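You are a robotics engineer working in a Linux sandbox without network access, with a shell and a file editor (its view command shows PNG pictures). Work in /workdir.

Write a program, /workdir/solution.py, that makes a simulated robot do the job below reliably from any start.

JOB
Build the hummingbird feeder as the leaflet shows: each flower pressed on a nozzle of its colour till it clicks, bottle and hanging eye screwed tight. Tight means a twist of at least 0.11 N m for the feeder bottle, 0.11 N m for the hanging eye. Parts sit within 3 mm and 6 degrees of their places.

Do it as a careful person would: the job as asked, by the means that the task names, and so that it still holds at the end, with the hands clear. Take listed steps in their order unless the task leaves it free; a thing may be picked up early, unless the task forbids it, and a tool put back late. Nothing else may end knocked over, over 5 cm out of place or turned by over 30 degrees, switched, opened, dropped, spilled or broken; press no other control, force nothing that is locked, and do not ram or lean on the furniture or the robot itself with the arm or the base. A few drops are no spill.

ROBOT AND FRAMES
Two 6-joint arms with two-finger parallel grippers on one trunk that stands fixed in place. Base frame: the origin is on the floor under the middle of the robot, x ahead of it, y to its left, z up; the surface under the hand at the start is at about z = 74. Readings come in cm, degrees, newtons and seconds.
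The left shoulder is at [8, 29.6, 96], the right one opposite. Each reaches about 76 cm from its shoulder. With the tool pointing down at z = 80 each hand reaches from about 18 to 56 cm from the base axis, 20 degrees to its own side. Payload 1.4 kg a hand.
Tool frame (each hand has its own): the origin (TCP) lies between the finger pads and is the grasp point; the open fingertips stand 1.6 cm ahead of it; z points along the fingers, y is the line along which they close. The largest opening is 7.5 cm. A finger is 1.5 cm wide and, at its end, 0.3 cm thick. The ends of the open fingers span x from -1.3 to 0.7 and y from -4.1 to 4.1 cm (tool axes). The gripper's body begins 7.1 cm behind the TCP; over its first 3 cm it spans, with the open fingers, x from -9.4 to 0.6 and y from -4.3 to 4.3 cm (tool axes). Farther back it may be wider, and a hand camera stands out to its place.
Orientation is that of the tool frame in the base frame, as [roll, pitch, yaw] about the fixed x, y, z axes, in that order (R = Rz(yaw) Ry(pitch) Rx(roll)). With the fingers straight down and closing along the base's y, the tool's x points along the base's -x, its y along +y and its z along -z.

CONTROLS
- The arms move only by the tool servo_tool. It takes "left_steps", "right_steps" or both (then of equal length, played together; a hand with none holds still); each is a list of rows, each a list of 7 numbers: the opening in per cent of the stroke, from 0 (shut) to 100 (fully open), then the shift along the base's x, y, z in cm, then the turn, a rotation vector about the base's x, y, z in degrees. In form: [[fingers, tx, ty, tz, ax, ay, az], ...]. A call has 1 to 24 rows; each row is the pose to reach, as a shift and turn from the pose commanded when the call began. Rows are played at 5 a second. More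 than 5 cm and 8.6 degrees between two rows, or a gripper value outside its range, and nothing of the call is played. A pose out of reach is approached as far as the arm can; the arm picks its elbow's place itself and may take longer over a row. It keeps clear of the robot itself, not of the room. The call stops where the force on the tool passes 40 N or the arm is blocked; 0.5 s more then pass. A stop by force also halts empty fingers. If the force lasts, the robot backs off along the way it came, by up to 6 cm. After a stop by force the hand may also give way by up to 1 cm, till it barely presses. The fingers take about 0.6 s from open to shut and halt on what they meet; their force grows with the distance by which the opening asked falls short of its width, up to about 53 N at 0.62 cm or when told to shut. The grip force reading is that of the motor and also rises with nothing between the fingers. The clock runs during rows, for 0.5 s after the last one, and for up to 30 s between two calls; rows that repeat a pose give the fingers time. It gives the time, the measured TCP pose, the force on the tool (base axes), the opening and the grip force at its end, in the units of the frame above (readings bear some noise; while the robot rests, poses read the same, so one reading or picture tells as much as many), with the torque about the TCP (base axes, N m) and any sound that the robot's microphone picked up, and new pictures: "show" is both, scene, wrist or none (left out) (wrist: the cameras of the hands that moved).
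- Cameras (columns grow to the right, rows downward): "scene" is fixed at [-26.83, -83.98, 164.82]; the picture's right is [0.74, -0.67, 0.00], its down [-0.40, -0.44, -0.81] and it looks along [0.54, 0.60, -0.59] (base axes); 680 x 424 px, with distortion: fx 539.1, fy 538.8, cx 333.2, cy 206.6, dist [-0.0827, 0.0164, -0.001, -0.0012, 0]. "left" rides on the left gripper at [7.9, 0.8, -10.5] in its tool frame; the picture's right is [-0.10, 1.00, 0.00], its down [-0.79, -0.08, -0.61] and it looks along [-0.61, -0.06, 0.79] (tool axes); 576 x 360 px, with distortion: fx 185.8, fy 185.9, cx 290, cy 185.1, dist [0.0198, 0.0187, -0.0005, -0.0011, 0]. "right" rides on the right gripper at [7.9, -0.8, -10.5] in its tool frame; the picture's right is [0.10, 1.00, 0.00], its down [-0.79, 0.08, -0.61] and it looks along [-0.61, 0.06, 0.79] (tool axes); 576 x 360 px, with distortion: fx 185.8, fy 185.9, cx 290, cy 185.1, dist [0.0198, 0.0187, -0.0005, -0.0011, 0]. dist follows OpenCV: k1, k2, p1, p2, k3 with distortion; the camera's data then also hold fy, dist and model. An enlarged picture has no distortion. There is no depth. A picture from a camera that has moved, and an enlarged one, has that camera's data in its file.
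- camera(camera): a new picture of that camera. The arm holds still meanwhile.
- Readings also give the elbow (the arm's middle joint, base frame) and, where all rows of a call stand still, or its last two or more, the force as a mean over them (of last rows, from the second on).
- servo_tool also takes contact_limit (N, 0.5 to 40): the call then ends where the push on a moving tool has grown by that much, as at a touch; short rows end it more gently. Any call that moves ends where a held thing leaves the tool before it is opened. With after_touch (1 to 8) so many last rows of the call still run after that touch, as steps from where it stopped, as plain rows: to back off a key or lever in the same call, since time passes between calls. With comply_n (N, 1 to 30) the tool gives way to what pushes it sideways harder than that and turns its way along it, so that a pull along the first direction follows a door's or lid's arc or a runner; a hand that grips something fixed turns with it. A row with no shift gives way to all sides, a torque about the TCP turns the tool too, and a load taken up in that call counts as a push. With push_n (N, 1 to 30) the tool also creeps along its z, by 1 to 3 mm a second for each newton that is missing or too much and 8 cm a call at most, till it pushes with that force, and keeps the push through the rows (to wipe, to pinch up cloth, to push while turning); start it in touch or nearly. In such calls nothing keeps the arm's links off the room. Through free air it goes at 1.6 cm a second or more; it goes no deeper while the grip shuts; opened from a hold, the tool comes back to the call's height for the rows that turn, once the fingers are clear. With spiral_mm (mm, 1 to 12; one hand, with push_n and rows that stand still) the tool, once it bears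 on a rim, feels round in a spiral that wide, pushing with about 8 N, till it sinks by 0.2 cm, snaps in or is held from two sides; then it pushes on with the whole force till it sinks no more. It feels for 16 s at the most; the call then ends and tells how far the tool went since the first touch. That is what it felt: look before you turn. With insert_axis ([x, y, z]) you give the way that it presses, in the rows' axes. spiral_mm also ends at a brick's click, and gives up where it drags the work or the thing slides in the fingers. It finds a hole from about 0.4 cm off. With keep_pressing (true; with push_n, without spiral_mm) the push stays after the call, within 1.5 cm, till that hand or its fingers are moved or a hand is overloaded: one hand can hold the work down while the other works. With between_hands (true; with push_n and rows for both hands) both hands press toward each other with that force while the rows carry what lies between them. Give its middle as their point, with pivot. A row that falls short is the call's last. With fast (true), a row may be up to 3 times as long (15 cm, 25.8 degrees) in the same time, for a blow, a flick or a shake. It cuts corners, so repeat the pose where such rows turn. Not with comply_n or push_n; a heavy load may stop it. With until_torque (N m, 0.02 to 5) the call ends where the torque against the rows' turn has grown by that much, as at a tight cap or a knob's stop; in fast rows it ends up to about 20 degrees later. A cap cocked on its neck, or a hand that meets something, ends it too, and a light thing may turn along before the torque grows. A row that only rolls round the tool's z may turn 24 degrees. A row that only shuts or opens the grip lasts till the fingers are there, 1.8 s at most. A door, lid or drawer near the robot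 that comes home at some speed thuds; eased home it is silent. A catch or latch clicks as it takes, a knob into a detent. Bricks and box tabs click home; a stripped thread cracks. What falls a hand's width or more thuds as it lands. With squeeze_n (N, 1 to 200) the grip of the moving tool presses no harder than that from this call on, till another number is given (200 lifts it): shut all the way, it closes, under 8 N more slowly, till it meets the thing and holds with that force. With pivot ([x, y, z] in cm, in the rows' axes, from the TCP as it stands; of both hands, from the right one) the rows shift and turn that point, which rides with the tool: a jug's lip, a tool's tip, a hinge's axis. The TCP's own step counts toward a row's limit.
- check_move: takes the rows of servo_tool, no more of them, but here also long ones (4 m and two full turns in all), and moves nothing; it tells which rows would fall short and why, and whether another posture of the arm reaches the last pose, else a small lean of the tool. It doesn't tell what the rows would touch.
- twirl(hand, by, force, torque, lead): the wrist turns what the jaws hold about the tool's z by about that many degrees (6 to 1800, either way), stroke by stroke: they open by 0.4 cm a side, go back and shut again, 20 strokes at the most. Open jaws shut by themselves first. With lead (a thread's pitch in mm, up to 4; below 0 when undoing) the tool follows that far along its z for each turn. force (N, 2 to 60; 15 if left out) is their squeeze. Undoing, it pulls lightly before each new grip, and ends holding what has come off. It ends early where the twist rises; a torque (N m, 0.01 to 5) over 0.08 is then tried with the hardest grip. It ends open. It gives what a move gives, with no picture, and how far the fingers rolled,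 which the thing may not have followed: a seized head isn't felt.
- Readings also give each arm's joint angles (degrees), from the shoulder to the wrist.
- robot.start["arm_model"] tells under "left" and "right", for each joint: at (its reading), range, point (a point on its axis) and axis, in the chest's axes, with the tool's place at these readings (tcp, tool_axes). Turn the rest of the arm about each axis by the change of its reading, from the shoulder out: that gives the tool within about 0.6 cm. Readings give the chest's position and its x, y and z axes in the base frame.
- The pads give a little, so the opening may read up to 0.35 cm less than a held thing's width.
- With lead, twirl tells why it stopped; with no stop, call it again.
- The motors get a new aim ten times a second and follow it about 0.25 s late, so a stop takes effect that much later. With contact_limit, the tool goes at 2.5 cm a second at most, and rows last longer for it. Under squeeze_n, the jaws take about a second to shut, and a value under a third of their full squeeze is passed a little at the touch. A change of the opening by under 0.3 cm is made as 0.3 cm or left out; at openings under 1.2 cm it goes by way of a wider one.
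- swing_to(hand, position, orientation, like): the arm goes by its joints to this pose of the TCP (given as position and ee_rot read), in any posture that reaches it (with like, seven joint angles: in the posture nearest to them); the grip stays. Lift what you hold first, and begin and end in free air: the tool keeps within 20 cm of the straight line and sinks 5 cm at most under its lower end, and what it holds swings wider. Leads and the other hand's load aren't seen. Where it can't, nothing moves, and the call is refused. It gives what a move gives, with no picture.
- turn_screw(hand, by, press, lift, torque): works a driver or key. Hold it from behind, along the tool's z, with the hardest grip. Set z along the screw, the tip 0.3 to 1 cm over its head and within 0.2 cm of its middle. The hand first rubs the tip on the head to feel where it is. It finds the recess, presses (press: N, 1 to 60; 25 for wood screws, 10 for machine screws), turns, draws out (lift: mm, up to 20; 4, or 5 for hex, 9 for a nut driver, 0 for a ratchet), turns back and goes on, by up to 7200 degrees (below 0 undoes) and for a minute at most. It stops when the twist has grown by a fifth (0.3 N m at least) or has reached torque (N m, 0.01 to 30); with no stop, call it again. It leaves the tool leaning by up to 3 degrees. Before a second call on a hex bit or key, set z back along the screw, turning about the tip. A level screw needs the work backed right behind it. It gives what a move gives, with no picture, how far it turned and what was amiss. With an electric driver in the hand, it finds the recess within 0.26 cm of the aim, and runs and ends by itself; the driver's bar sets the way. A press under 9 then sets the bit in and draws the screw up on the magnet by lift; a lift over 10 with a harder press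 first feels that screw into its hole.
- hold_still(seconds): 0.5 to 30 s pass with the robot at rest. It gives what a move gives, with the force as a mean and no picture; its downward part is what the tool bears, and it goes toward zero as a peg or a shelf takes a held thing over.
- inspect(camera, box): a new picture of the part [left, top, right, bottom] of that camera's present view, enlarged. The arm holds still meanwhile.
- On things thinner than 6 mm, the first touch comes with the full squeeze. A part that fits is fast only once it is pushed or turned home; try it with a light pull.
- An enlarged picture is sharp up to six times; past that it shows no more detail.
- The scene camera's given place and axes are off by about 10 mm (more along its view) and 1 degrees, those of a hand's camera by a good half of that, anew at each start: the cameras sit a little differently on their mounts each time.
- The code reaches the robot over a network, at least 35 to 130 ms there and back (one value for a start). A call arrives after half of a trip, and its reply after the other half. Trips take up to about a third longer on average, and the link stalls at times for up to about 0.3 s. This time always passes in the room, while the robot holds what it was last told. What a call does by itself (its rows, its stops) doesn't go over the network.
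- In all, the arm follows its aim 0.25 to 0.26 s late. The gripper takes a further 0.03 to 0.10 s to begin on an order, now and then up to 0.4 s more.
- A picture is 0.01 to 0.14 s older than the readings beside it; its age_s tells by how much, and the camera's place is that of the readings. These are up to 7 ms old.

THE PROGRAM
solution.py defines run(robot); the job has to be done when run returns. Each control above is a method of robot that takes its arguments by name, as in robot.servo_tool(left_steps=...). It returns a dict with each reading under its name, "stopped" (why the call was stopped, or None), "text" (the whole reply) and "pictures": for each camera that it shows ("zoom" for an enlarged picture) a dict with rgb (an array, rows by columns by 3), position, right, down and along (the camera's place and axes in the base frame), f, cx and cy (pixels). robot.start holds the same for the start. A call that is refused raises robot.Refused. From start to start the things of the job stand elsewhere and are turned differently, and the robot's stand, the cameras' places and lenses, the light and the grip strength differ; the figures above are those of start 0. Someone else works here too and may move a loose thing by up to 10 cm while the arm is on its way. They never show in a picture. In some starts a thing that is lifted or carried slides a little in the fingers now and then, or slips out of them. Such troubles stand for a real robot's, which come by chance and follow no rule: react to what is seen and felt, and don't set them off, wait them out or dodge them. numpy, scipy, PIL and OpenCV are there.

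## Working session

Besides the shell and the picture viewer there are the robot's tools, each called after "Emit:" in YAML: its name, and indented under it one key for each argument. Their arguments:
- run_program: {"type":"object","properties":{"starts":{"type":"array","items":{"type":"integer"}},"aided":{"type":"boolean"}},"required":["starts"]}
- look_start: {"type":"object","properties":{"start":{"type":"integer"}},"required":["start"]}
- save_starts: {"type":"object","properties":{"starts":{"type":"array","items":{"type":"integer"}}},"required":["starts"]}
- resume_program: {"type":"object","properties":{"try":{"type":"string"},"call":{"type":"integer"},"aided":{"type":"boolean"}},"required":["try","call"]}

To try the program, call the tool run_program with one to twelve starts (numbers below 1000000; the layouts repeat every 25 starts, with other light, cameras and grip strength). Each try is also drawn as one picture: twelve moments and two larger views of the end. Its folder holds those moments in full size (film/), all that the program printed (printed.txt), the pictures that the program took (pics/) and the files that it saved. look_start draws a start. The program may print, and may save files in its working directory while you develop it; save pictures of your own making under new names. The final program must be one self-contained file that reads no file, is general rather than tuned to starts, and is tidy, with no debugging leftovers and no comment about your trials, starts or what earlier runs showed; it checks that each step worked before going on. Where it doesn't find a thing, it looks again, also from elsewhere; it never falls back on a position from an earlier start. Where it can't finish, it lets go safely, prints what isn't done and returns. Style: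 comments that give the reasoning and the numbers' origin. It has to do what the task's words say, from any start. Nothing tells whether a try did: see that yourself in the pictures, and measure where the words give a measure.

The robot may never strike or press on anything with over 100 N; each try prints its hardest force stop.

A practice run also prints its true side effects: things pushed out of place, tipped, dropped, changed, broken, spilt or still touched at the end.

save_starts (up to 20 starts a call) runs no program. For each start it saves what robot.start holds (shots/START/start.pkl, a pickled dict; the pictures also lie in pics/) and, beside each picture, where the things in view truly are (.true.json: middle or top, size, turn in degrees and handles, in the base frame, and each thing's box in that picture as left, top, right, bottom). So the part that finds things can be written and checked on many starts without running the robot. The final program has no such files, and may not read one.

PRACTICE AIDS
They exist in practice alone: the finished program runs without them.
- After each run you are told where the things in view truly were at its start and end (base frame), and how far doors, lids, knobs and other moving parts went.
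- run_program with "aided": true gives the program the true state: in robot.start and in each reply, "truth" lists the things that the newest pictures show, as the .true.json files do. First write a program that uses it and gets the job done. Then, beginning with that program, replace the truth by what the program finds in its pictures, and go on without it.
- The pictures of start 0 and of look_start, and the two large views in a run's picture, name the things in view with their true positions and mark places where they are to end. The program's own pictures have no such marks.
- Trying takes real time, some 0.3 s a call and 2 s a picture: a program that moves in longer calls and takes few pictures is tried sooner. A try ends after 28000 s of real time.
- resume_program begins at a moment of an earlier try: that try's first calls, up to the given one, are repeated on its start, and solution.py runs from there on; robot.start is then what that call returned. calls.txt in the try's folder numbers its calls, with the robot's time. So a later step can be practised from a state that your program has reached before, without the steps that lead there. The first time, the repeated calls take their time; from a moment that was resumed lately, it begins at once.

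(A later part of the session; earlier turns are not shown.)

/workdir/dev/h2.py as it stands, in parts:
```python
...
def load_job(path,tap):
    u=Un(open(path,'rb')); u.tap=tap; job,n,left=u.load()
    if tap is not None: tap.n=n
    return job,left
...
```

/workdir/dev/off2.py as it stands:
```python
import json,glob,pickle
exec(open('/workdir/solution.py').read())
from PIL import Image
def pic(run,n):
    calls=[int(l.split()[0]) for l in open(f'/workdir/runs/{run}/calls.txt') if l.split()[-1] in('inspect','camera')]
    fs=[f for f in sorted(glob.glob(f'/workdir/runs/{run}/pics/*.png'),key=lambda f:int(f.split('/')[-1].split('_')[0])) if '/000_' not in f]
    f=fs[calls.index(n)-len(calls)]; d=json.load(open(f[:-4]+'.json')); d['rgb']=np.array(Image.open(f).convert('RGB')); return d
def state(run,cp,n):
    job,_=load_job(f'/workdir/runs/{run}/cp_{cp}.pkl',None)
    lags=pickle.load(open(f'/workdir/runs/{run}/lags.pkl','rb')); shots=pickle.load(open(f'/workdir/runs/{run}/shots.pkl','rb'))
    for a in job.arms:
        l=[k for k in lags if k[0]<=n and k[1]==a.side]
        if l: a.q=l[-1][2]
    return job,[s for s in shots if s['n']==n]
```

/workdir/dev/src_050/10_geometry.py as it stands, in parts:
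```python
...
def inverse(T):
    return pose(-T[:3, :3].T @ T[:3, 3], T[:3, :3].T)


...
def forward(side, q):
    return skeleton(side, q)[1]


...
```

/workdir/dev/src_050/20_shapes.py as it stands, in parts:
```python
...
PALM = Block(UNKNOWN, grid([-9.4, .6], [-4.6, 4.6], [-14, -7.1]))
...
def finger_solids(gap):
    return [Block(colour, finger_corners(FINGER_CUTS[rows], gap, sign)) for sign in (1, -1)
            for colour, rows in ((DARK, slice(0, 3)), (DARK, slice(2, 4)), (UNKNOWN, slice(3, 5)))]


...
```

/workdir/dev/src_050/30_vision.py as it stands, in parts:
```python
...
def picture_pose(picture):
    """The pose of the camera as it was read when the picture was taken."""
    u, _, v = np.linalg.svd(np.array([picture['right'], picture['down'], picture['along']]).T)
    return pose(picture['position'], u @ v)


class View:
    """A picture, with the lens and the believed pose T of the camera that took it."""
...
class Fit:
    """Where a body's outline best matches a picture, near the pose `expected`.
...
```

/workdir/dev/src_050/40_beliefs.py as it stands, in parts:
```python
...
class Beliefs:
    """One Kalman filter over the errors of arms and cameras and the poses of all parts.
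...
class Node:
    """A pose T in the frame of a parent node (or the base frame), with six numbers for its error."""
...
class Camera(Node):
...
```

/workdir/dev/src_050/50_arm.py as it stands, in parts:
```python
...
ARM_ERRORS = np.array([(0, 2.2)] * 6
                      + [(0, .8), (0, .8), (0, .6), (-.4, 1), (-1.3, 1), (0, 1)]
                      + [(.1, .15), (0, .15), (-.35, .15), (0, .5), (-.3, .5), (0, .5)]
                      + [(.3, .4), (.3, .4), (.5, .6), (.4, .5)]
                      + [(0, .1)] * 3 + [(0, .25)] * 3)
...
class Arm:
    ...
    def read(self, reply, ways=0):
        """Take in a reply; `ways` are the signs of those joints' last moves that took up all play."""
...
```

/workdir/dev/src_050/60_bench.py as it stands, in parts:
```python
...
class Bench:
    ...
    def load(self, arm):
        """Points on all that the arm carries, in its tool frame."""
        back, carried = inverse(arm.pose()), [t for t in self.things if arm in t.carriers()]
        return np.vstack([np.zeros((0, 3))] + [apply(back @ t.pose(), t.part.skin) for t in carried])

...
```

```bash
cd /workdir; dev/tb 055 170 | grep -v "shove right False\|^END" | awk '/== /{n=0} n++<22'; grep "fingers" runs/055_start15/log.txt | head -12 | cut -c1-170; dev/pm 3 520 055_start15:12,14,23,25 
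```

```text
== 055_start12
   [60] servo_tool stopped in row 6 (right hand): the force on the tool passed its limit at 40 N (the readings are from after the stop); the commanded pose is now the mea
basin: the right hand was stopped: stopped in row 6 (right hand): the force on the tool passed its limit at 40 N (the readings are from after the stop); the commanded pos
   [62] servo_tool stopped in row 8 (right hand): the force on the tool passed its limit at 40 N (the readings are from after the stop); the commanded pose is now the mea
basin: the right hand was stopped: stopped in row 8 (right hand): the force on the tool passed its limit at 40 N (the readings are from after the stop); the commanded pos
basin: the basin is not where it was
white flower 2: the white flower is not where it was
  [479] tighten right bottle basin twist 0.150
The bottle is tight, at 0.15 N m.
  [589] touch_on right    False off[ 0.5   0.18 -0.08] F[-5.5, 0.1, 2.0] err[ 0.09  0.2  -0.08] tilt1
  [742] tighten right hanging eye bottle twist 0.165
The hanging eye is tight, at 0.17 N m.
== 055_start14
  cover turned 84
  [176] press_on left    False off[-0.2   0.29  0.67] F[-2.1, 2.5, 7.9] 
  [468] tighten right bottle basin twist 0.180
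The bottle is tight, at 0.18 N m.
  [673] tighten right hanging eye bottle twist 0.185
The hanging eye is tight, at 0.18 N m.
== 055_start15
finding the parts: the right camera does not show its fingers
finding the parts: the right camera does not show its fingers
finding the parts: the right camera does not show its fingers
finding the parts: the right camera does not show its fingers
finding the parts: the right camera does not show its fingers
finding the parts: the right camera does not show its fingers
finding the parts: the right camera does not show its fingers
finding the parts: the right camera does not show its fingers
finding the parts: the right camera does not show its fingers
finding the parts: the right camera does not show its fingers
finding the parts: the right camera does not show its fingers
finding the parts: the right camera does not show its fingers
finding the parts: the right camera does not show its fingers
finding the parts: the right camera does not show its fingers
== 055_start16
  cover turned 100
  [225] press_on left    False off[-0.14  0.18  0.75] F[-2.8, 4.7, 9.0] 
  [412] shove left False way[ 1.25 -0.84  0.  ]
  [493] tighten right bottle basin twist 0.190
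The bottle is tight, at 0.19 N m.
  [717] tighten right hanging eye bottle twist 0.220
The hanging eye is tight, at 0.22 N m.
== 055_start19
   [80] servo_tool stopped in row 5 (left hand): the held thing left the tool; the commanded pose is now the measured one {}
cover: the cover has left the left hand
  cover turned 114
yellow flower 1: the yellow flower is not where it was
  [170] press_on left    False off[-0.29  0.19  0.67] F[-2.9, 4.6, 8.3] 
  [475] tighten right bottle basin twist 0.190
The bottle is tight, at 0.19 N m.
  [714] tighten right hanging eye bottle twist 0.230
The hanging eye is tight, at 0.23 N m.
== 055_start22
  [341] shove left False way[ 1.24 -0.55  0.  ]
  [430] tighten right bottle basin twist 0.225
The bottle is tight, at 0.22 N m.
  [458] slip_on right    False off[1.46 1.45 4.94] F[0.1, 0.9, 7.0] 
  [468] slip_on right    False off[1.51 1.41 4.92] F[1.3, 0.7, 7.4] 
  [478] slip_on right    False off[1.45 1.71 4.97] F[0.7, 1.0, 7.6] 
  [489] slip_on right    False off[1.6  1.33 4.93] F[1.0, 0.1, 8.3] 
  [588] touch_on right    False off[-0.3   1.5  -0.68] F[-3.3, 0.2, 3.3] err[-0.14 -0.48 -0.68] tilt4
  [723] tighten right hanging eye bottle twist 0.205
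The hanging eye is tight, at 0.21 N m.
      fit[11] right fingers n186 q0.42 s2.7 d[-0.78  0.43 -0.33  0.62  0.78 -0.74] sd[0.52 0.52 0.51] -> [0.02 0.03 0.07]
      fit[13] right fingers n194 q0.28 s1.5 d[-0.04 -0.21 -0.12 -0.38  0.76  0.19] sd[0.52 0.52 0.51] -> [0.04 0.04 0.11]
      fit[17] right fingers n206 q0.56 s2.5 d[-0.93 -0.34  0.45  0.02  0.12  0.59] sd[0.49 0.5  0.47] -> [0.02 0.02 0.04]
      fit[19] right fingers n195 q0.29 s4.5 d[-0.01  0.16  0.06 -0.23 -0.19 -0.97] sd[0.03 0.04 0.05] -> [0.03 0.01 0.04]
      fit[23] right fingers n188 q0.50 s0.8 d[-0.01 -0.01 -0.01  0.1  -0.05  0.26] sd[0.03 0.04 0.05] -> [0.01 0.02 0.04]
      fit[25] right fingers n195 q0.30 s4.9 d[ 0.09  0.15  0.06 -0.55  0.06 -0.89] sd[0.03 0.04 0.05] -> [0.02 0.02 0.04]
finding the parts: the right camera does not show its fingers
      fit[37] right fingers n188 q0.53 s0.8 d[ 0.01  0.   -0.01  0.02  0.14  0.25] sd[0.04 0.03 0.05] -> [0.02 0.01 0.04]
      fit[39] right fingers n194 q0.28 s4.3 d[-0.07  0.13  0.07 -0.24 -0.35 -0.83] sd[0.04 0.03 0.05] -> [0.02 0.02 0.04]
      fit[43] right fingers n190 q0.58 s0.6 d[ 0.   -0.01 -0.    0.06  0.02  0.24] sd[0.03 0.04 0.05] -> [0.02 0.02 0.03]
      fit[45] right fingers n194 q0.37 s5.0 d[ 0.02  0.12  0.08 -0.43 -0.22 -0.82] sd[0.03 0.03 0.04] -> [0.02 0.01 0.03]
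      fit[49] right fingers n190 q0.52 s0.6 d[ 0.   -0.   -0.01  0.1   0.01  0.16] sd[0.03 0.03 0.04] -> [0.01 0.02 0.03]
none 055_start15 12
```

```bash
cd /workdir; dev/pm 3 560 055_start15:11,13,17,19,43,45; dev/rg 055_start12 44 66 190 | grep -v "fit\["
```

```text
   [45] r n19 at[ 33.71 -33.82  78.1 ] off[-0.16  0.33 -0.13] F[3.5, -0.1, -1.8] T[0.04, 0.08, -0.05] g2.96  
  [45] carry right  q[ -8  29 117  30   0   5] tilt1 slid[ 0.17 -0.01 -0.11 -0.26 -0.09 -0.1 ]
   [48] r n7 at[ 33.74 -34.09  77.05] off[ 0.24 -0.43  0.45] F[0.3, -0.7, 1.6] T[-0.01, 0.03, 0.05] g2.96  
   [49] r n7 at[ 33.64 -33.97  76.  ] off[ 0.18 -0.36  0.8 ] F[-1.6, -1.2, 5.1] T[0.02, 0.01, 0.05] g2.96  
   [50] r n5 at[ 33.64 -33.96  75.96] off[ 0.15 -0.38  1.05] F[-4.3, -0.6, 6.2] T[0.1, -0.05, 0.04] g2.96  
   [51] r n2 at[ 33.52 -33.96  76.1 ] off[-0.01 -0.22 -0.2 ] F[1.7, -0.2, -1.4] T[-0.02, 0.01, 0.01] g2.96  
   [52] r n3 at[ 33.52 -33.93  76.1 ] off[-0.01 -0.19 -0.2 ] F[0.7, -0.7, -0.5] T[0.0, 0.02, 0.05] g4.14  
   [53] r n5 at[ 33.63 -33.91  79.12] off[-0.4  -0.11 -0.58] F[0.0, -0.3, -2.2] T[0.0, -0.04, 0.01] g4.14  
  [54] set_down right   
  [54] pick right basin slant20 tilt20 at[56 -4 79]
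   [55] r n21 at[54.05 -5.32 87.11] off[ 0.16 -0.37  0.27] F[-11.9, -6.8, -2.5] T[0.06, -0.07, -0.03] g4.64  
   [57] r n3 at[55.42 -4.46 82.1 ] off[ 0.18 -0.35  0.17] F[7.9, 3.8, 0.8] T[-0.1, 0.08, -0.08] g4.64  
   [59] r n9 at[55.1  -4.75 82.44] off[ 0.41 -0.33  1.04] F[-11.6, -6.6, -1.4] T[0.06, -0.06, 0.05] g4.64  
   [60] servo_tool stopped in row 6 (right hand): the force on the tool passed its limit at 40 N (the readings are from after the stop); the commanded pose is now the measured one {}
  [60] recover 
  [61] pick right basin slant-20 tilt20 at[56 -4 79]
   [62] servo_tool stopped in row 8 (right hand): the force on the tool passed its limit at 40 N (the readings are from after the stop); the commanded pose is now the measured one {}
  [62] recover 
  [63] pick right basin slant30 tilt30 at[57 -3 79]
   [64] r n7 at[55.4  -3.98 87.97] off[ 0.28 -0.44 -0.29] F[12.8, 6.1, 1.6] T[-0.02, 0.15, -0.01] g4.64  
```

View /workdir/pics/a.png

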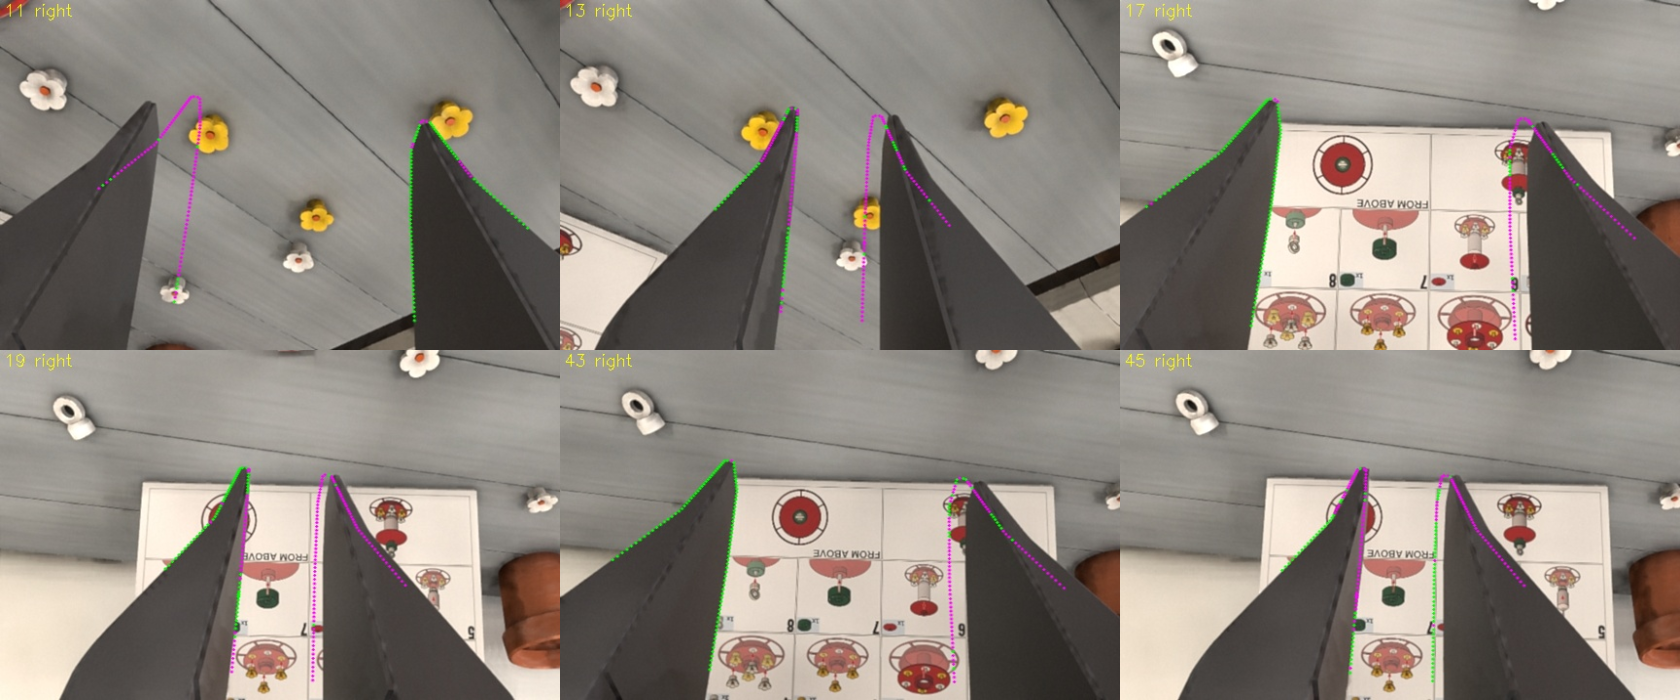

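```bash
cd /workdir; for d in runs/049* runs/055* runs/054*; do echo -n "$(basename $d) "; grep "fit.*fingers" $d/log.txt | head -6 | awk '{printf "%s:%s,%s ", substr($2,1,1),$5,$6}'; echo; done
cat > dev/u1.py <<'E'
exec(open('/workdir/dev/off2.py').read())
import time
run='055_start15'
p0={k:(lambda d,f:dict(d,rgb=np.array(Image.open(f).convert('RGB'))))(json.load(open(f'/workdir/runs/{run}/pics/000_{k}.json')),f'/workdir/runs/{run}/pics/000_{k}.png') for k in('scene','left','right')}
lags=pickle.load(open(f'/workdir/runs/{run}/lags.pkl','rb'))
for n,gap in((11,7.5),(13,2.5),(17,7.5),(19,2.5)):
    p=pic(run,n); q=[k for k in lags if k[0]<=n and k[1]=='right'][-1][2]
    T=forward('right',q); B=Beliefs(); hand=Node(B,None,T,np.zeros(6))
    cam=Camera(B,'right',hand,inverse(T)@picture_pose(p),.5,.6); v=View(p,cam)
    for k in(1,1.5,2):
        eff,doubt=B.doubt(hand,cam,hand.about); doubt=doubt*k*k+np.diag([0.02] * 3 + [0.1] * 3) ** 2; t=time.time()
        f=Fit(v,finger_solids(gap),hand.about,T,doubt,[([PALM],T)])
        print(n,k,round(f.quality,2),round(f.surprise*k,1),f.change[:3]@T[:3,:3],f.change[3:]@T[:3,:3],round(time.time()-t,2))
E
python3 dev/u1.py
```

```text
049_start375 r:q0.86,s1.8 r:q0.68,s1.4 l:q0.90,s1.6 l:q0.82,s1.8 
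049_start376 r:q0.95,s1.9 r:q0.73,s1.2 l:q0.90,s1.4 l:q0.70,s1.1 
049_start377 r:q0.88,s1.3 r:q0.68,s1.6 l:q0.86,s2.2 l:q0.83,s1.8 
049_start378 r:q0.87,s2.8 r:q0.73,s0.9 l:q0.82,s1.3 l:q0.92,s1.5 
049_start379 r:q0.85,s2.9 r:q0.72,s1.1 l:q0.84,s1.8 l:q0.70,s1.5 
049_start380 r:q0.88,s1.7 r:q0.73,s1.5 l:q0.78,s2.1 l:q0.88,s1.3 
049_start381 r:q0.98,s1.6 r:q0.74,s0.7 l:q0.92,s1.8 l:q0.74,s0.8 
049_start382 r:q0.91,s2.1 r:q0.73,s1.7 l:q0.88,s1.2 l:q0.77,s1.8 
049_start383 r:q0.77,s2.5 r:q0.95,s1.6 l:q0.86,s1.0 l:q0.67,s1.7 
049_start384 r:q0.95,s1.3 r:q0.71,s1.6 l:q0.80,s2.4 l:q0.93,s1.6 
049_start385 r:q0.88,s1.5 r:q0.74,s1.2 l:q0.85,s1.5 l:q0.80,s1.3 
049_start386 r:q0.89,s1.0 r:q0.90,s1.8 l:q0.89,s2.1 l:q0.71,s1.0 
055_start12 r:q0.80,s1.4 r:q0.74,s1.2 l:q0.83,s3.5 l:q0.80,s1.5 
055_start14 r:q0.86,s1.4 r:q0.91,s1.8 l:q0.90,s0.8 l:q0.61,s1.4 
055_start15 r:q0.42,s2.7 r:q0.28,s1.5 r:q0.56,s2.5 r:q0.29,s4.5 r:q0.50,s0.8 r:q0.30,s4.9 
055_start16 r:q0.88,s2.4 r:q0.70,s2.5 l:q0.87,s1.9 l:q0.70,s1.5 
055_start19 r:q0.89,s0.9 r:q0.79,s1.0 l:q0.87,s2.1 l:q0.96,s1.4 
055_start22 r:q0.93,s2.0 r:q0.72,s0.9 l:q0.91,s2.3 l:q0.66,s1.9 
054_start22 r:q0.94,s2.0 r:q0.72,s0.9 l:q0.90,s2.3 l:q0.69,s1.9 
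054_start407 r:q0.90,s1.9 r:q0.71,s1.6 l:q0.93,s1.8 l:q0.63,s0.7 
054_start422 r:q0.81,s3.1 r:q0.98,s1.6 l:q0.85,s0.8 l:q0.63,s1.5 
054_start447 r:q0.86,s1.9 r:q0.72,s1.8 l:q0.86,s1.8 l:q0.62,s1.2 
11 1 0.47 2.6 [0.48 0.85 0.08] [-0.73  0.11  0.78] 0.07
11 1.5 0.9 4.5 [ 1.37  0.12 -1.69] [-0.   -0.59 -0.39] 0.07
11 2 0.9 4.5 [ 1.37  0.12 -1.69] [-0.02 -0.61 -0.41] 0.07
13 1 0.43 1.8 [0.18 0.54 0.2 ] [ 0.33  0.75 -0.07] 0.05
13 1.5 0.81 5.0 [ 1.41  0.11 -1.79] [-0.18 -0.65 -1.  ] 0.06
13 2 0.81 5.0 [ 1.41  0.11 -1.8 ] [-0.18 -0.68 -1.02] 0.06
17 1 0.56 2.6 [ 0.8  -0.31 -0.78] [-0.09  0.17 -0.6 ] 0.06
17 1.5 0.85 4.3 [ 1.28 -0.06 -1.63] [ 0.04 -0.49 -0.15] 0.06
17 2 0.85 4.3 [ 1.28 -0.06 -1.64] [ 0.02 -0.52 -0.17] 0.07
19 1 0.46 1.3 [ 0.01 -0.27  0.29] [ 0.37  0.26 -0.5 ] 0.05
19 1.5 0.8 4.6 [ 1.32 -0.12 -1.7 ] [-0.08 -0.65 -0.71] 0.06
19 2 0.8 4.7 [ 1.32 -0.12 -1.71] [-0.08 -0.7  -0.74] 0.06
```

```bash
cd /workdir; cat > dev/u2.py <<'E'
exec(open('/workdir/dev/off2.py').read())
rows={'scene':[],'hand':[]}; arms=[]
for f in sorted(glob.glob('/workdir/runs/04[79]*/cp_hanging_eye.pkl')+glob.glob('/workdir/runs/055*/cp_hanging_eye.pkl')):
    try: job,_=load_job(f,None)
    except Exception as e: print(f,e); continue
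    for c in (job.scene,job.left.camera,job.right.camera):
        x=job.beliefs.x[c.own]; rows['scene' if c is job.scene else 'hand'].append(np.r_[x[:3]@c.T[:3,:3],x[3:]@c.T[:3,:3]])
    arms+=[(job.beliefs.x[a.own]-ARM_ERRORS[:,0])/ARM_ERRORS[:,1] for a in job.arms]
for k,v in rows.items(): v=np.array(v); print(k,len(v),'mean',v.mean(0),'sd',v.std(0),'max',np.abs(v).max(0))
a=np.array(arms); print(np.sqrt((a**2).mean(0))); print(np.abs(a).max(0))
E
python3 dev/u2.py; dev/rg 055_start12 54 80 190 | cut -c1-190 | head -60
```

```text
scene 28 mean [ 0.26  0.75  1.63  0.05 -0.08 -0.04] sd [0.95 0.66 1.27 0.62 0.48 0.67] max [1.81 2.17 4.91 1.81 1.12 1.8 ]
hand 56 mean [ 0.11  0.15  0.12  0.24  0.08 -0.06] sd [0.31 0.35 0.65 0.28 0.3  0.3 ] max [0.77 1.   1.68 0.99 0.81 0.88]
[0.28 0.39 0.56 1.   0.61 0.98 0.87 0.52 1.05 0.28 0.34 0.12 0.78 0.26 1.72 0.25 0.35 0.2  0.95 0.56 0.52 0.42 0.34 0.32 0.31 0.18 0.34 0.06]
[0.86 1.07 1.14 2.22 1.59 2.06 2.49 1.46 1.86 0.81 0.91 0.31 1.34 0.54 2.72 0.81 0.78 0.49 1.99 1.76 1.25 1.11 1.41 1.04 0.81 0.75 1.16 0.28]
      fit[54] right yellow flower n157 q0.69 s1.7 d[-0.18  0.04  0.23  0.    0.03  0.08] sd[0.63 0.64 0.13] -> [0.04 0.01 0.07]
  [54] set_down right   
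  [54] pick right basin slant20 tilt20 at[56 -4 79]
   [55] r n21 at[54.05 -5.32 87.11] off[ 0.16 -0.37  0.27] F[-11.9, -6.8, -2.5] T[0.06, -0.07, -0.03] g4.64  
      fit[56] right basin n474 q0.75 s1.4 d[ 0.8   0.53  0.04 -0.2   0.12 -0.  ] sd[0.98 0.53 0.2 ] -> [0.01 0.01 0.02]
      fit[56] right cover n162 q0.86 s0.7 d[-0.03 -0.07  0.07  0.12 -0.01  0.13] sd[0.16 0.16 0.15] -> [0.02 0.12 0.08]
      fit[56] right white flower n88 q0.90 s0.3 d[-0.   -0.01  0.02  0.03 -0.03 -0.05] sd[0.07 0.11 0.1 ] -> [0.05 0.1  0.08]
      fit[56] right white flower n81 q0.73 s0.6 d[ 0.02 -0.    0.05  0.06 -0.03 -0.  ] sd[0.09 0.16 0.11] -> [0.05 0.16 0.08]
      fit[56] right white flower n84 q0.79 s0.7 d[ 0.02 -0.    0.05  0.03 -0.08  0.04] sd[0.1  0.14 0.11] -> [0.08 0.13 0.09]
      fit[56] right yellow flower n83 q0.61 s0.7 d[ 0.04 -0.    0.05  0.04 -0.05  0.04] sd[0.11 0.2  0.12] -> [0.09 0.2  0.09]
   [57] r n3 at[55.42 -4.46 82.1 ] off[ 0.18 -0.35  0.17] F[7.9, 3.8, 0.8] T[-0.1, 0.08, -0.08] g4.64  
      fit[58] right basin n458 q0.75 s3.1 d[ 0.8   0.54 -0.03 -0.02  0.12  0.  ] sd[0.3  0.18 0.12] -> [0.01 0.01 0.01]
   [59] r n9 at[55.1  -4.75 82.44] off[ 0.41 -0.33  1.04] F[-11.6, -6.6, -1.4] T[0.06, -0.06, 0.05] g4.64  
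   [60] servo_tool stopped in row 6 (right hand): the force on the tool passed its limit at 40 N (the readings are from after the stop); the commanded pose is now the measured one {}
  [60] recover 
      fit[61] right basin n410 q0.82 s5.8 d[ 0.76  0.21 -0.25 -0.29  0.23 -0.11] sd[0.14 0.11 0.11] -> [0.01 0.01 0.02]
      fit[61] right white flower n79 q0.25 s0.5 d[ 0.07 -0.01 -0.03 -0.03 -0.   -0.06] sd[0.17 0.14 0.14] -> [0.11 0.14 0.08]
      fit[61] right white flower n74 q0.66 s3.8 d[ 0.72  0.03 -0.36 -0.36 -0.07 -0.61] sd[0.22 0.19 0.2 ] -> [0.07 0.19 0.07]
      fit[61] right white flower n0 q0.00 s0.0 d[0. 0. 0. 0. 0. 0.] sd[0.11 0.17 0.11] -> 0
      fit[61] right yellow flower n69 q0.48 s0.3 d[-0.01 -0.   -0.02  0.02  0.03 -0.04] sd[0.13 0.23 0.12] -> [0.1  0.22 0.07]
      fit[61] right basin n411 q0.80 s2.1 d[ 0.18  0.12 -0.19 -0.05  0.29 -0.01] sd[10.01 10.01  0.1 ] -> [0.01 0.01 0.02]
      fit[61] right white flower n80 q0.80 s0.2 d[-0.01 -0.02  0.01  0.03 -0.01 -1.25] sd[10.01 10.01  0.08] -> [0.08 0.17 0.07]
  [61] pick right basin slant-20 tilt20 at[56 -4 79]
   [62] servo_tool stopped in row 8 (right hand): the force on the tool passed its limit at 40 N (the readings are from after the stop); the commanded pose is now the measured one {}
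  [62] recover 
      fit[63] right basin n410 q0.03 s0.6 d[ 0.05  0.09  0.02  0.09 -0.01  0.02] sd[0.2  0.17 0.13] -> [0.11 0.06 0.08]
      fit[63] right hood n128 q0.08 s1.7 d[ 0.23 -0.03  0.23 -0.28 -0.21  0.1 ] sd[0.22 0.18 0.18] -> [0.11 0.11 0.08]
      fit[63] right white flower n89 q0.10 s0.7 d[-0.11  0.07  0.01  0.04  0.06  0.6 ] sd[0.22 0.23 0.18] -> [0.13 0.17 0.13]
      fit[63] right white flower n83 q0.09 s1.1 d[-0.03  0.14  0.21  0.28 -0.09  0.16] sd[0.23 0.2  0.22] -> [0.15 0.16 0.12]
      fit[63] right basin n400 q0.83 s7.7 d[-1.03 -0.17  1.04  0.3  -1.18  0.02] sd[10.01 10.01  0.14] -> [0.02 0.01 0.03]
      fit[63] right hood n145 q0.95 s1.8 d[-0.28  0.3   0.23 -0.21 -0.1  -0.04] sd[10.01 10.01  0.13] -> [0.06 0.08 0.06]
      fit[63] right white flower n82 q0.79 s0.4 d[-0.07 -0.08  0.05  0.08 -0.04  0.13] sd[10.02 10.01  0.13] -> [0.2  0.26 0.13]
      fit[63] right white flower n86 q0.84 s0.5 d[-0.08 -0.11  0.05  0.09 -0.02 -0.17] sd[10.01 10.01  0.11] -> [0.1  0.15 0.1 ]
  [63] pick right basin slant30 tilt30 at[57 -3 79]
   [64] r n7 at[55.4  -3.98 87.97] off[ 0.28 -0.44 -0.29] F[12.8, 6.1, 1.6] T[-0.02, 0.15, -0.01] g4.64  
      fit[65] right basin n425 q0.01 s0.3 d[ 0.23  0.13  0.03  0.06 -0.06 -0.  ] sd[1.37 0.77 0.14] -> [0.16 0.09 0.12]
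      fit[65] right hood n79 q0.02 s0.5 d[ 0.63  0.37 -0.01  0.02 -0.    0.  ] sd[1.37 0.77 0.18] -> [0.32 0.12 0.17]
      fit[65] right white flower n89 q0.06 s1.1 d[-1.5  -0.83 -0.02 -0.03  0.02  0.09] sd[1.37 0.78 0.18] -> [0.22 0.22 0.17]
      fit[65] right white flower n0 q0.00 s0.0 d[0. 0. 0. 0. 0. 0.] sd[1.37 0.78 0.24] -> 0
      fit[65] right white flower n82 q0.35 s2.6 d[-2.69 -1.8  -0.29 -0.32  0.13 -0.65] sd[1.39 0.82 0.22] -> [0.23 0.3  0.17]
      fit[65] right yellow flower n76 q0.03 s0.5 d[ 0.52  0.23 -0.06 -0.06  0.01 -0.04] sd[1.38 0.79 0.29] -> [0.41 0.39 0.19]
      fit[66] right basin n357 q0.01 s1.3 d[-1.67 -0.98  0.   -0.03  0.    0.01] sd[1.37 0.77 0.14] -> [0.04 0.03 0.14]
      fit[67] right basin n394 q0.01 s1.0 d[-1.28 -0.73 -0.01 -0.    0.    0.  ] sd[1.37 0.77 0.14] -> [0.14 0.05 0.14]
  [67] recover 
      fit[68] right hood n74 q0.01 s0.2 d[ 0.21  0.11  0.    0.   -0.    0.  ] sd[1.37 0.77 0.18] -> [0.18 0.15 0.17]
      fit[68] right white flower n87 q0.09 s1.3 d[-0.69 -0.61 -0.12 -0.17  0.02 -0.01] sd[1.37 0.78 0.18] -> [0.15 0.21 0.15]
      fit[68] right white flower n0 q0.00 s0.0 d[0. 0. 0. 0. 0. 0.] sd[1.37 0.78 0.24] -> 0
      fit[68] right white flower n83 q0.13 s2.2 d[ 2.89  1.4  -0.   -0.03 -0.04 -0.15] sd[1.39 0.82 0.22] -> [0.35 0.35 0.18]
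      fit[68] right yellow flower n76 q0.00 s0.0 d[-0. -0. -0. -0.  0.  0.] sd[1.38 0.79 0.29] -> [1.38 0.79 0.29]
      fit[68] right white flower n87 q0.29 s0.4 d[-0.05 -0.18 -0.02 -0.05 -0.01  6.35] sd[10.1  10.03  0.16] -> [0.07 0.15 0.15]
      fit[68] right white flower n87 q0.29 s0.2 d[-0.39 -0.19 -0.03 -0.05  0.01  1.6 ] sd[10.1  10.04  0.17] -> [0.16 0.23 0.17]
      fit[69] scene hood n154 q0.03 s0.1 d[-0.   -0.02 -0.   -0.01 -0.    0.  ] sd[0.27 0.27 0.24] -> [0.2  0.2  0.24]
      fit[69] scene bottle n179 q0.89 s1.3 d[ 0.16  0.15 -0.32  0.02 -0.03 -0.05] sd[0.13 0.12 0.25] -> [0.08 0.08 0.17]
      fit[69] scene ant cup n139 q0.82 s0.6 d[-0.06 -0.08  0.07  0.02 -0.01  0.01] sd[0.12 0.21 0.24] -> [0.1  0.19 0.22]
      fit[69] scene yellow flower n92 q0.89 s1.6 d[ 0.2  -0.01  0.03  0.01  0.    0.01] sd[0.16 0.2  0.24] -> [0.08 0.16 0.24]
      fit[69] scene hanging eye n59 q0.94 s0.2 d[-0.    0.01 -0.01 -0.06 -0.01 -0.  ] sd[0.12 0.18 0.24] -> [0.12 0.17 0.24]
      fit[69] scene hood n155 q0.96 s0.3 d[-0.06 -0.07  0.08 -0.03  0.   -0.  ] sd[10.   10.01  0.24] -> [0.14 0.15 0.2 ]
      fit[69] scene dish n144 q0.47 s0.1 d[ 0.01 -0.    0.01 -0.01  0.01 -0.  ] sd[10.01 10.01  0.24] -> [0.18 0.13 0.23]
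      fit[70] scene hood n110 q0.98 s0.4 d[-0.01  0.01  0.01  0.04  0.   -0.  ] sd[0.17 0.19 0.24] -> [0.13 0.17 0.21]
      fit[70] scene cover n268 q0.83 s0.7 d[-0.05 -0.19  0.12  0.06 -0.03 -0.05] sd[0.11 0.34 0.23] -> [0.09 0.28 0.2 ]
```

```bash
cd /workdir; wc -l src/*.py; ls dev | tr '\n' ' '; ls runs | tail -8
```

```text
    12 src/00_head.py
   180 src/10_geometry.py
   212 src/20_shapes.py
   211 src/30_vision.py
    86 src/35_search.py
   132 src/40_beliefs.py
   239 src/50_arm.py
   247 src/60_bench.py
   128 src/65_survey.py
   450 src/70_handling.py
   451 src/80_assembly.py
  2348 total
a1.py a2.py a3.py a4.py a5.py a6.py a7.py a8.py a9.py al b1.py b2.py b3.py b4.py cal.pkl cand.pkl canda.pkl candb.pkl core.py d2.py d3.py dims.py e1.py e2.py e3.py e4.py e5.py ed.py f1.py final final_050.py fm g1.py g2.py g3.py h2.py harness.py k0.py kfit.py kin.py l1.py l2.py l3.py lay.py lg lib0.py m1.py m2.py m3.py mk mont.py mounts.pkl n1.py n2.py n3.py n4.py n5.py n6.py off.py off2.py ov p1.py p2.py p3.py p4.py p5.py p6.py plot.py pm q1.py q2.py q3.py rec.py rg rp.py s1.py s10.py s11.py s2.py s3.py s4.py s5.py s6.py s7.py s8.py s9.py shapes0.py sm src_030 src_038 src_047 src_049 src_050 t1.py t2.py tb u1.py u2.py views.pkl vis0.py vis1.py x1.py x10.py x11.py x12.py x13.py x2.py x3.py x4.py x5.py x6.py x7.py x8.py x9.py xa.pkl xb.pkl xl.py 054_start422
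054_start447
055_start12
055_start14
055_start15
055_start16
055_start19
055_start22
```

```bash
cd /workdir; cat src/00_head.py src/40_beliefs.py
```

```text
"""Build the hummingbird feeder as its leaflet shows.

The order is: basin, cover, three yellow and three white flowers, bottle, rain hood, ant cup and
hanging eye. The arms are soft, and their readings and the cameras' places are off by more than
the parts' fits allow. So the parts' outlines are fitted to the pictures, and one Kalman filter
learns from these fits both where the parts are and what is wrong with arms and cameras.

Every step is checked: a flower by its click, a stacked part by the height at which it is seen,
a screwed part by that height and by the twist that it takes. After a failure the hands let go,
all parts are found anew and the step is tried in another way.
"""



# ----------------------------------------------------------------- beliefs

class Beliefs:
    """One Kalman filter over the errors of arms and cameras and the poses of all parts.

    Its nodes (Scene, Arm, Lens, Thing) each own some of its numbers, and give pose(x) in the
    base frame for any value x of all of them.
    """

    def __init__(self):
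        self.x, self.P = np.zeros(0), np.zeros((0, 0))

    def add(self, deviation, mean=0.0):
        own = np.arange(len(deviation)) + len(self.x)
        self.x, self.P = np.r_[self.x, np.zeros(len(own)) + mean], np.pad(self.P, (0, len(own)))
        self.P[own, own] = np.square(deviation)
        return own

    def fade(self, own, keep, covariance):
        """Keep a share of what is known about some numbers, and add new doubt to them."""
        self.x[own] *= keep
        self.P[own] *= keep
        self.P[:, own] *= keep
        self.P[np.ix_(own, own)] += covariance

    def doubt(self, node, observer, about):
        """How each number moves `node` as seen from `observer`, and the covariance of that."""
        used = np.unique(np.r_[node.numbers(), observer.numbers()])
        here, there = node.pose(), observer.pose()

        def apparent(values):
            x = self.x.copy()
            x[used] = values
            return change_between(here, there @ inverse(observer.pose(x)) @ node.pose(x), about)

        effect = np.zeros((6, len(self.x)))
        effect[:, used] = slopes(apparent, self.x[used])
        return effect, effect @ self.P @ effect.T

    def weigh(self, effect, surprise, noise):
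        """Take in a measurement that is off its expected value by `surprise`."""
        gain = self.P @ effect.T @ np.linalg.inv(effect @ self.P @ effect.T + noise)
        self.x = self.x + gain @ surprise
        self.P = self.P - gain @ effect @ self.P

    def learn(self, effect, fit):
        """Take in a Fit, which has already weighed its picture against the doubt."""
        gain = self.P @ effect.T @ np.linalg.inv(fit.doubt)
        self.x = self.x + gain @ fit.change
        self.P = self.P - gain @ (fit.doubt - fit.covariance) @ gain.T
        self.P = (self.P + self.P.T) / 2


class Node:
    """A pose T in the frame of a parent node (or the base frame), with six numbers for its error."""

    about = np.zeros(3)

    def __init__(self, beliefs, parent, T, deviation):
        self.beliefs, self.parent, self.T = beliefs, parent, T
        self.own = beliefs.add(deviation)

    def numbers(self):
        return self.own if self.parent is None else np.r_[self.own, self.parent.numbers()]

    def local(self, x=None):
        return nudged(self.T, (self.beliefs.x if x is None else x)[self.own], self.about)

    def pose(self, x=None):
        return self.local(x) if self.parent is None else self.parent.pose(x) @ self.local(x)

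    @property
    def place(self):
        return self.pose()[:3, 3]


class Camera(Node):
    def __init__(self, beliefs, name, arm, T, shift, turn):
        super().__init__(beliefs, arm, T, [shift] * 3 + [turn] * 3)
        self.name = name


class Thing(Node):
    """A part on the table (no parent), in a hand (an Arm) or on the feeder (another Thing)."""

    def __init__(self, beliefs, part):
        super().__init__(beliefs, None, np.eye(4), np.zeros(6))
        self.part, self.name, self.about = part, part.name, part.middle
        # `rests` are the ways in which it may be resting when it is searched for. Only things
        # whose shape and turn are well known are `tracked`, that is, measured in every picture.
        self.rests = RESTS[part][-1:] if part in (BOTTLE, EYE) else [STANDING]
        self.found, self.tracked = False, part is not DISH

    @property
    def known(self):
        return self.found and (not isinstance(self.parent, Thing) or self.parent.known)

    @property
    def middle(self):
        return apply(self.pose(), self.about)

    def carriers(self):
        """The things and the arm that this one rests on, nearest first."""
        above = self.parent.carriers() if isinstance(self.parent, Thing) else []
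        return [] if self.parent is None else [self.parent] + above

    def put(self, parent, T, deviation):
        """Believe the thing at T in its parent's frame, forgetting where it was before."""
        self.found, self.parent, self.T = True, parent, T
        self.beliefs.fade(self.own, 0, self.covariance(deviation) + rolling(self.part, T) * (parent is None))

    def lose(self):
        """It is somewhere else, and may have fallen over. The best guess is the table right below."""
        T = self.pose()
        self.put(None, shifted(T, (TABLE_Z - apply(T, self.part.skin)[:, 2].min()) * UP), np.zeros(6))
        self.found, self.rests = False, RESTS[self.part]

    def unsettle(self, deviation):
        self.beliefs.fade(self.own, 1, self.covariance(deviation))

    def covariance(self, deviation):
        keep = np.eye(6)
        if not self.part.period:
            keep[3:, 3:] -= np.outer(self.T[:3, 2], self.T[:3, 2])
        return keep @ np.diag(np.square(deviation)) @ keep


def on_table(shift, turn, upright=True):
    """The deviations of a thing that rests on the table: it slides and spins, and rocks if it lies."""
    return [shift, shift, 0.02, 0.15, 0.15, turn] if upright else [shift, shift, 0.05, 2, 2, turn]
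```

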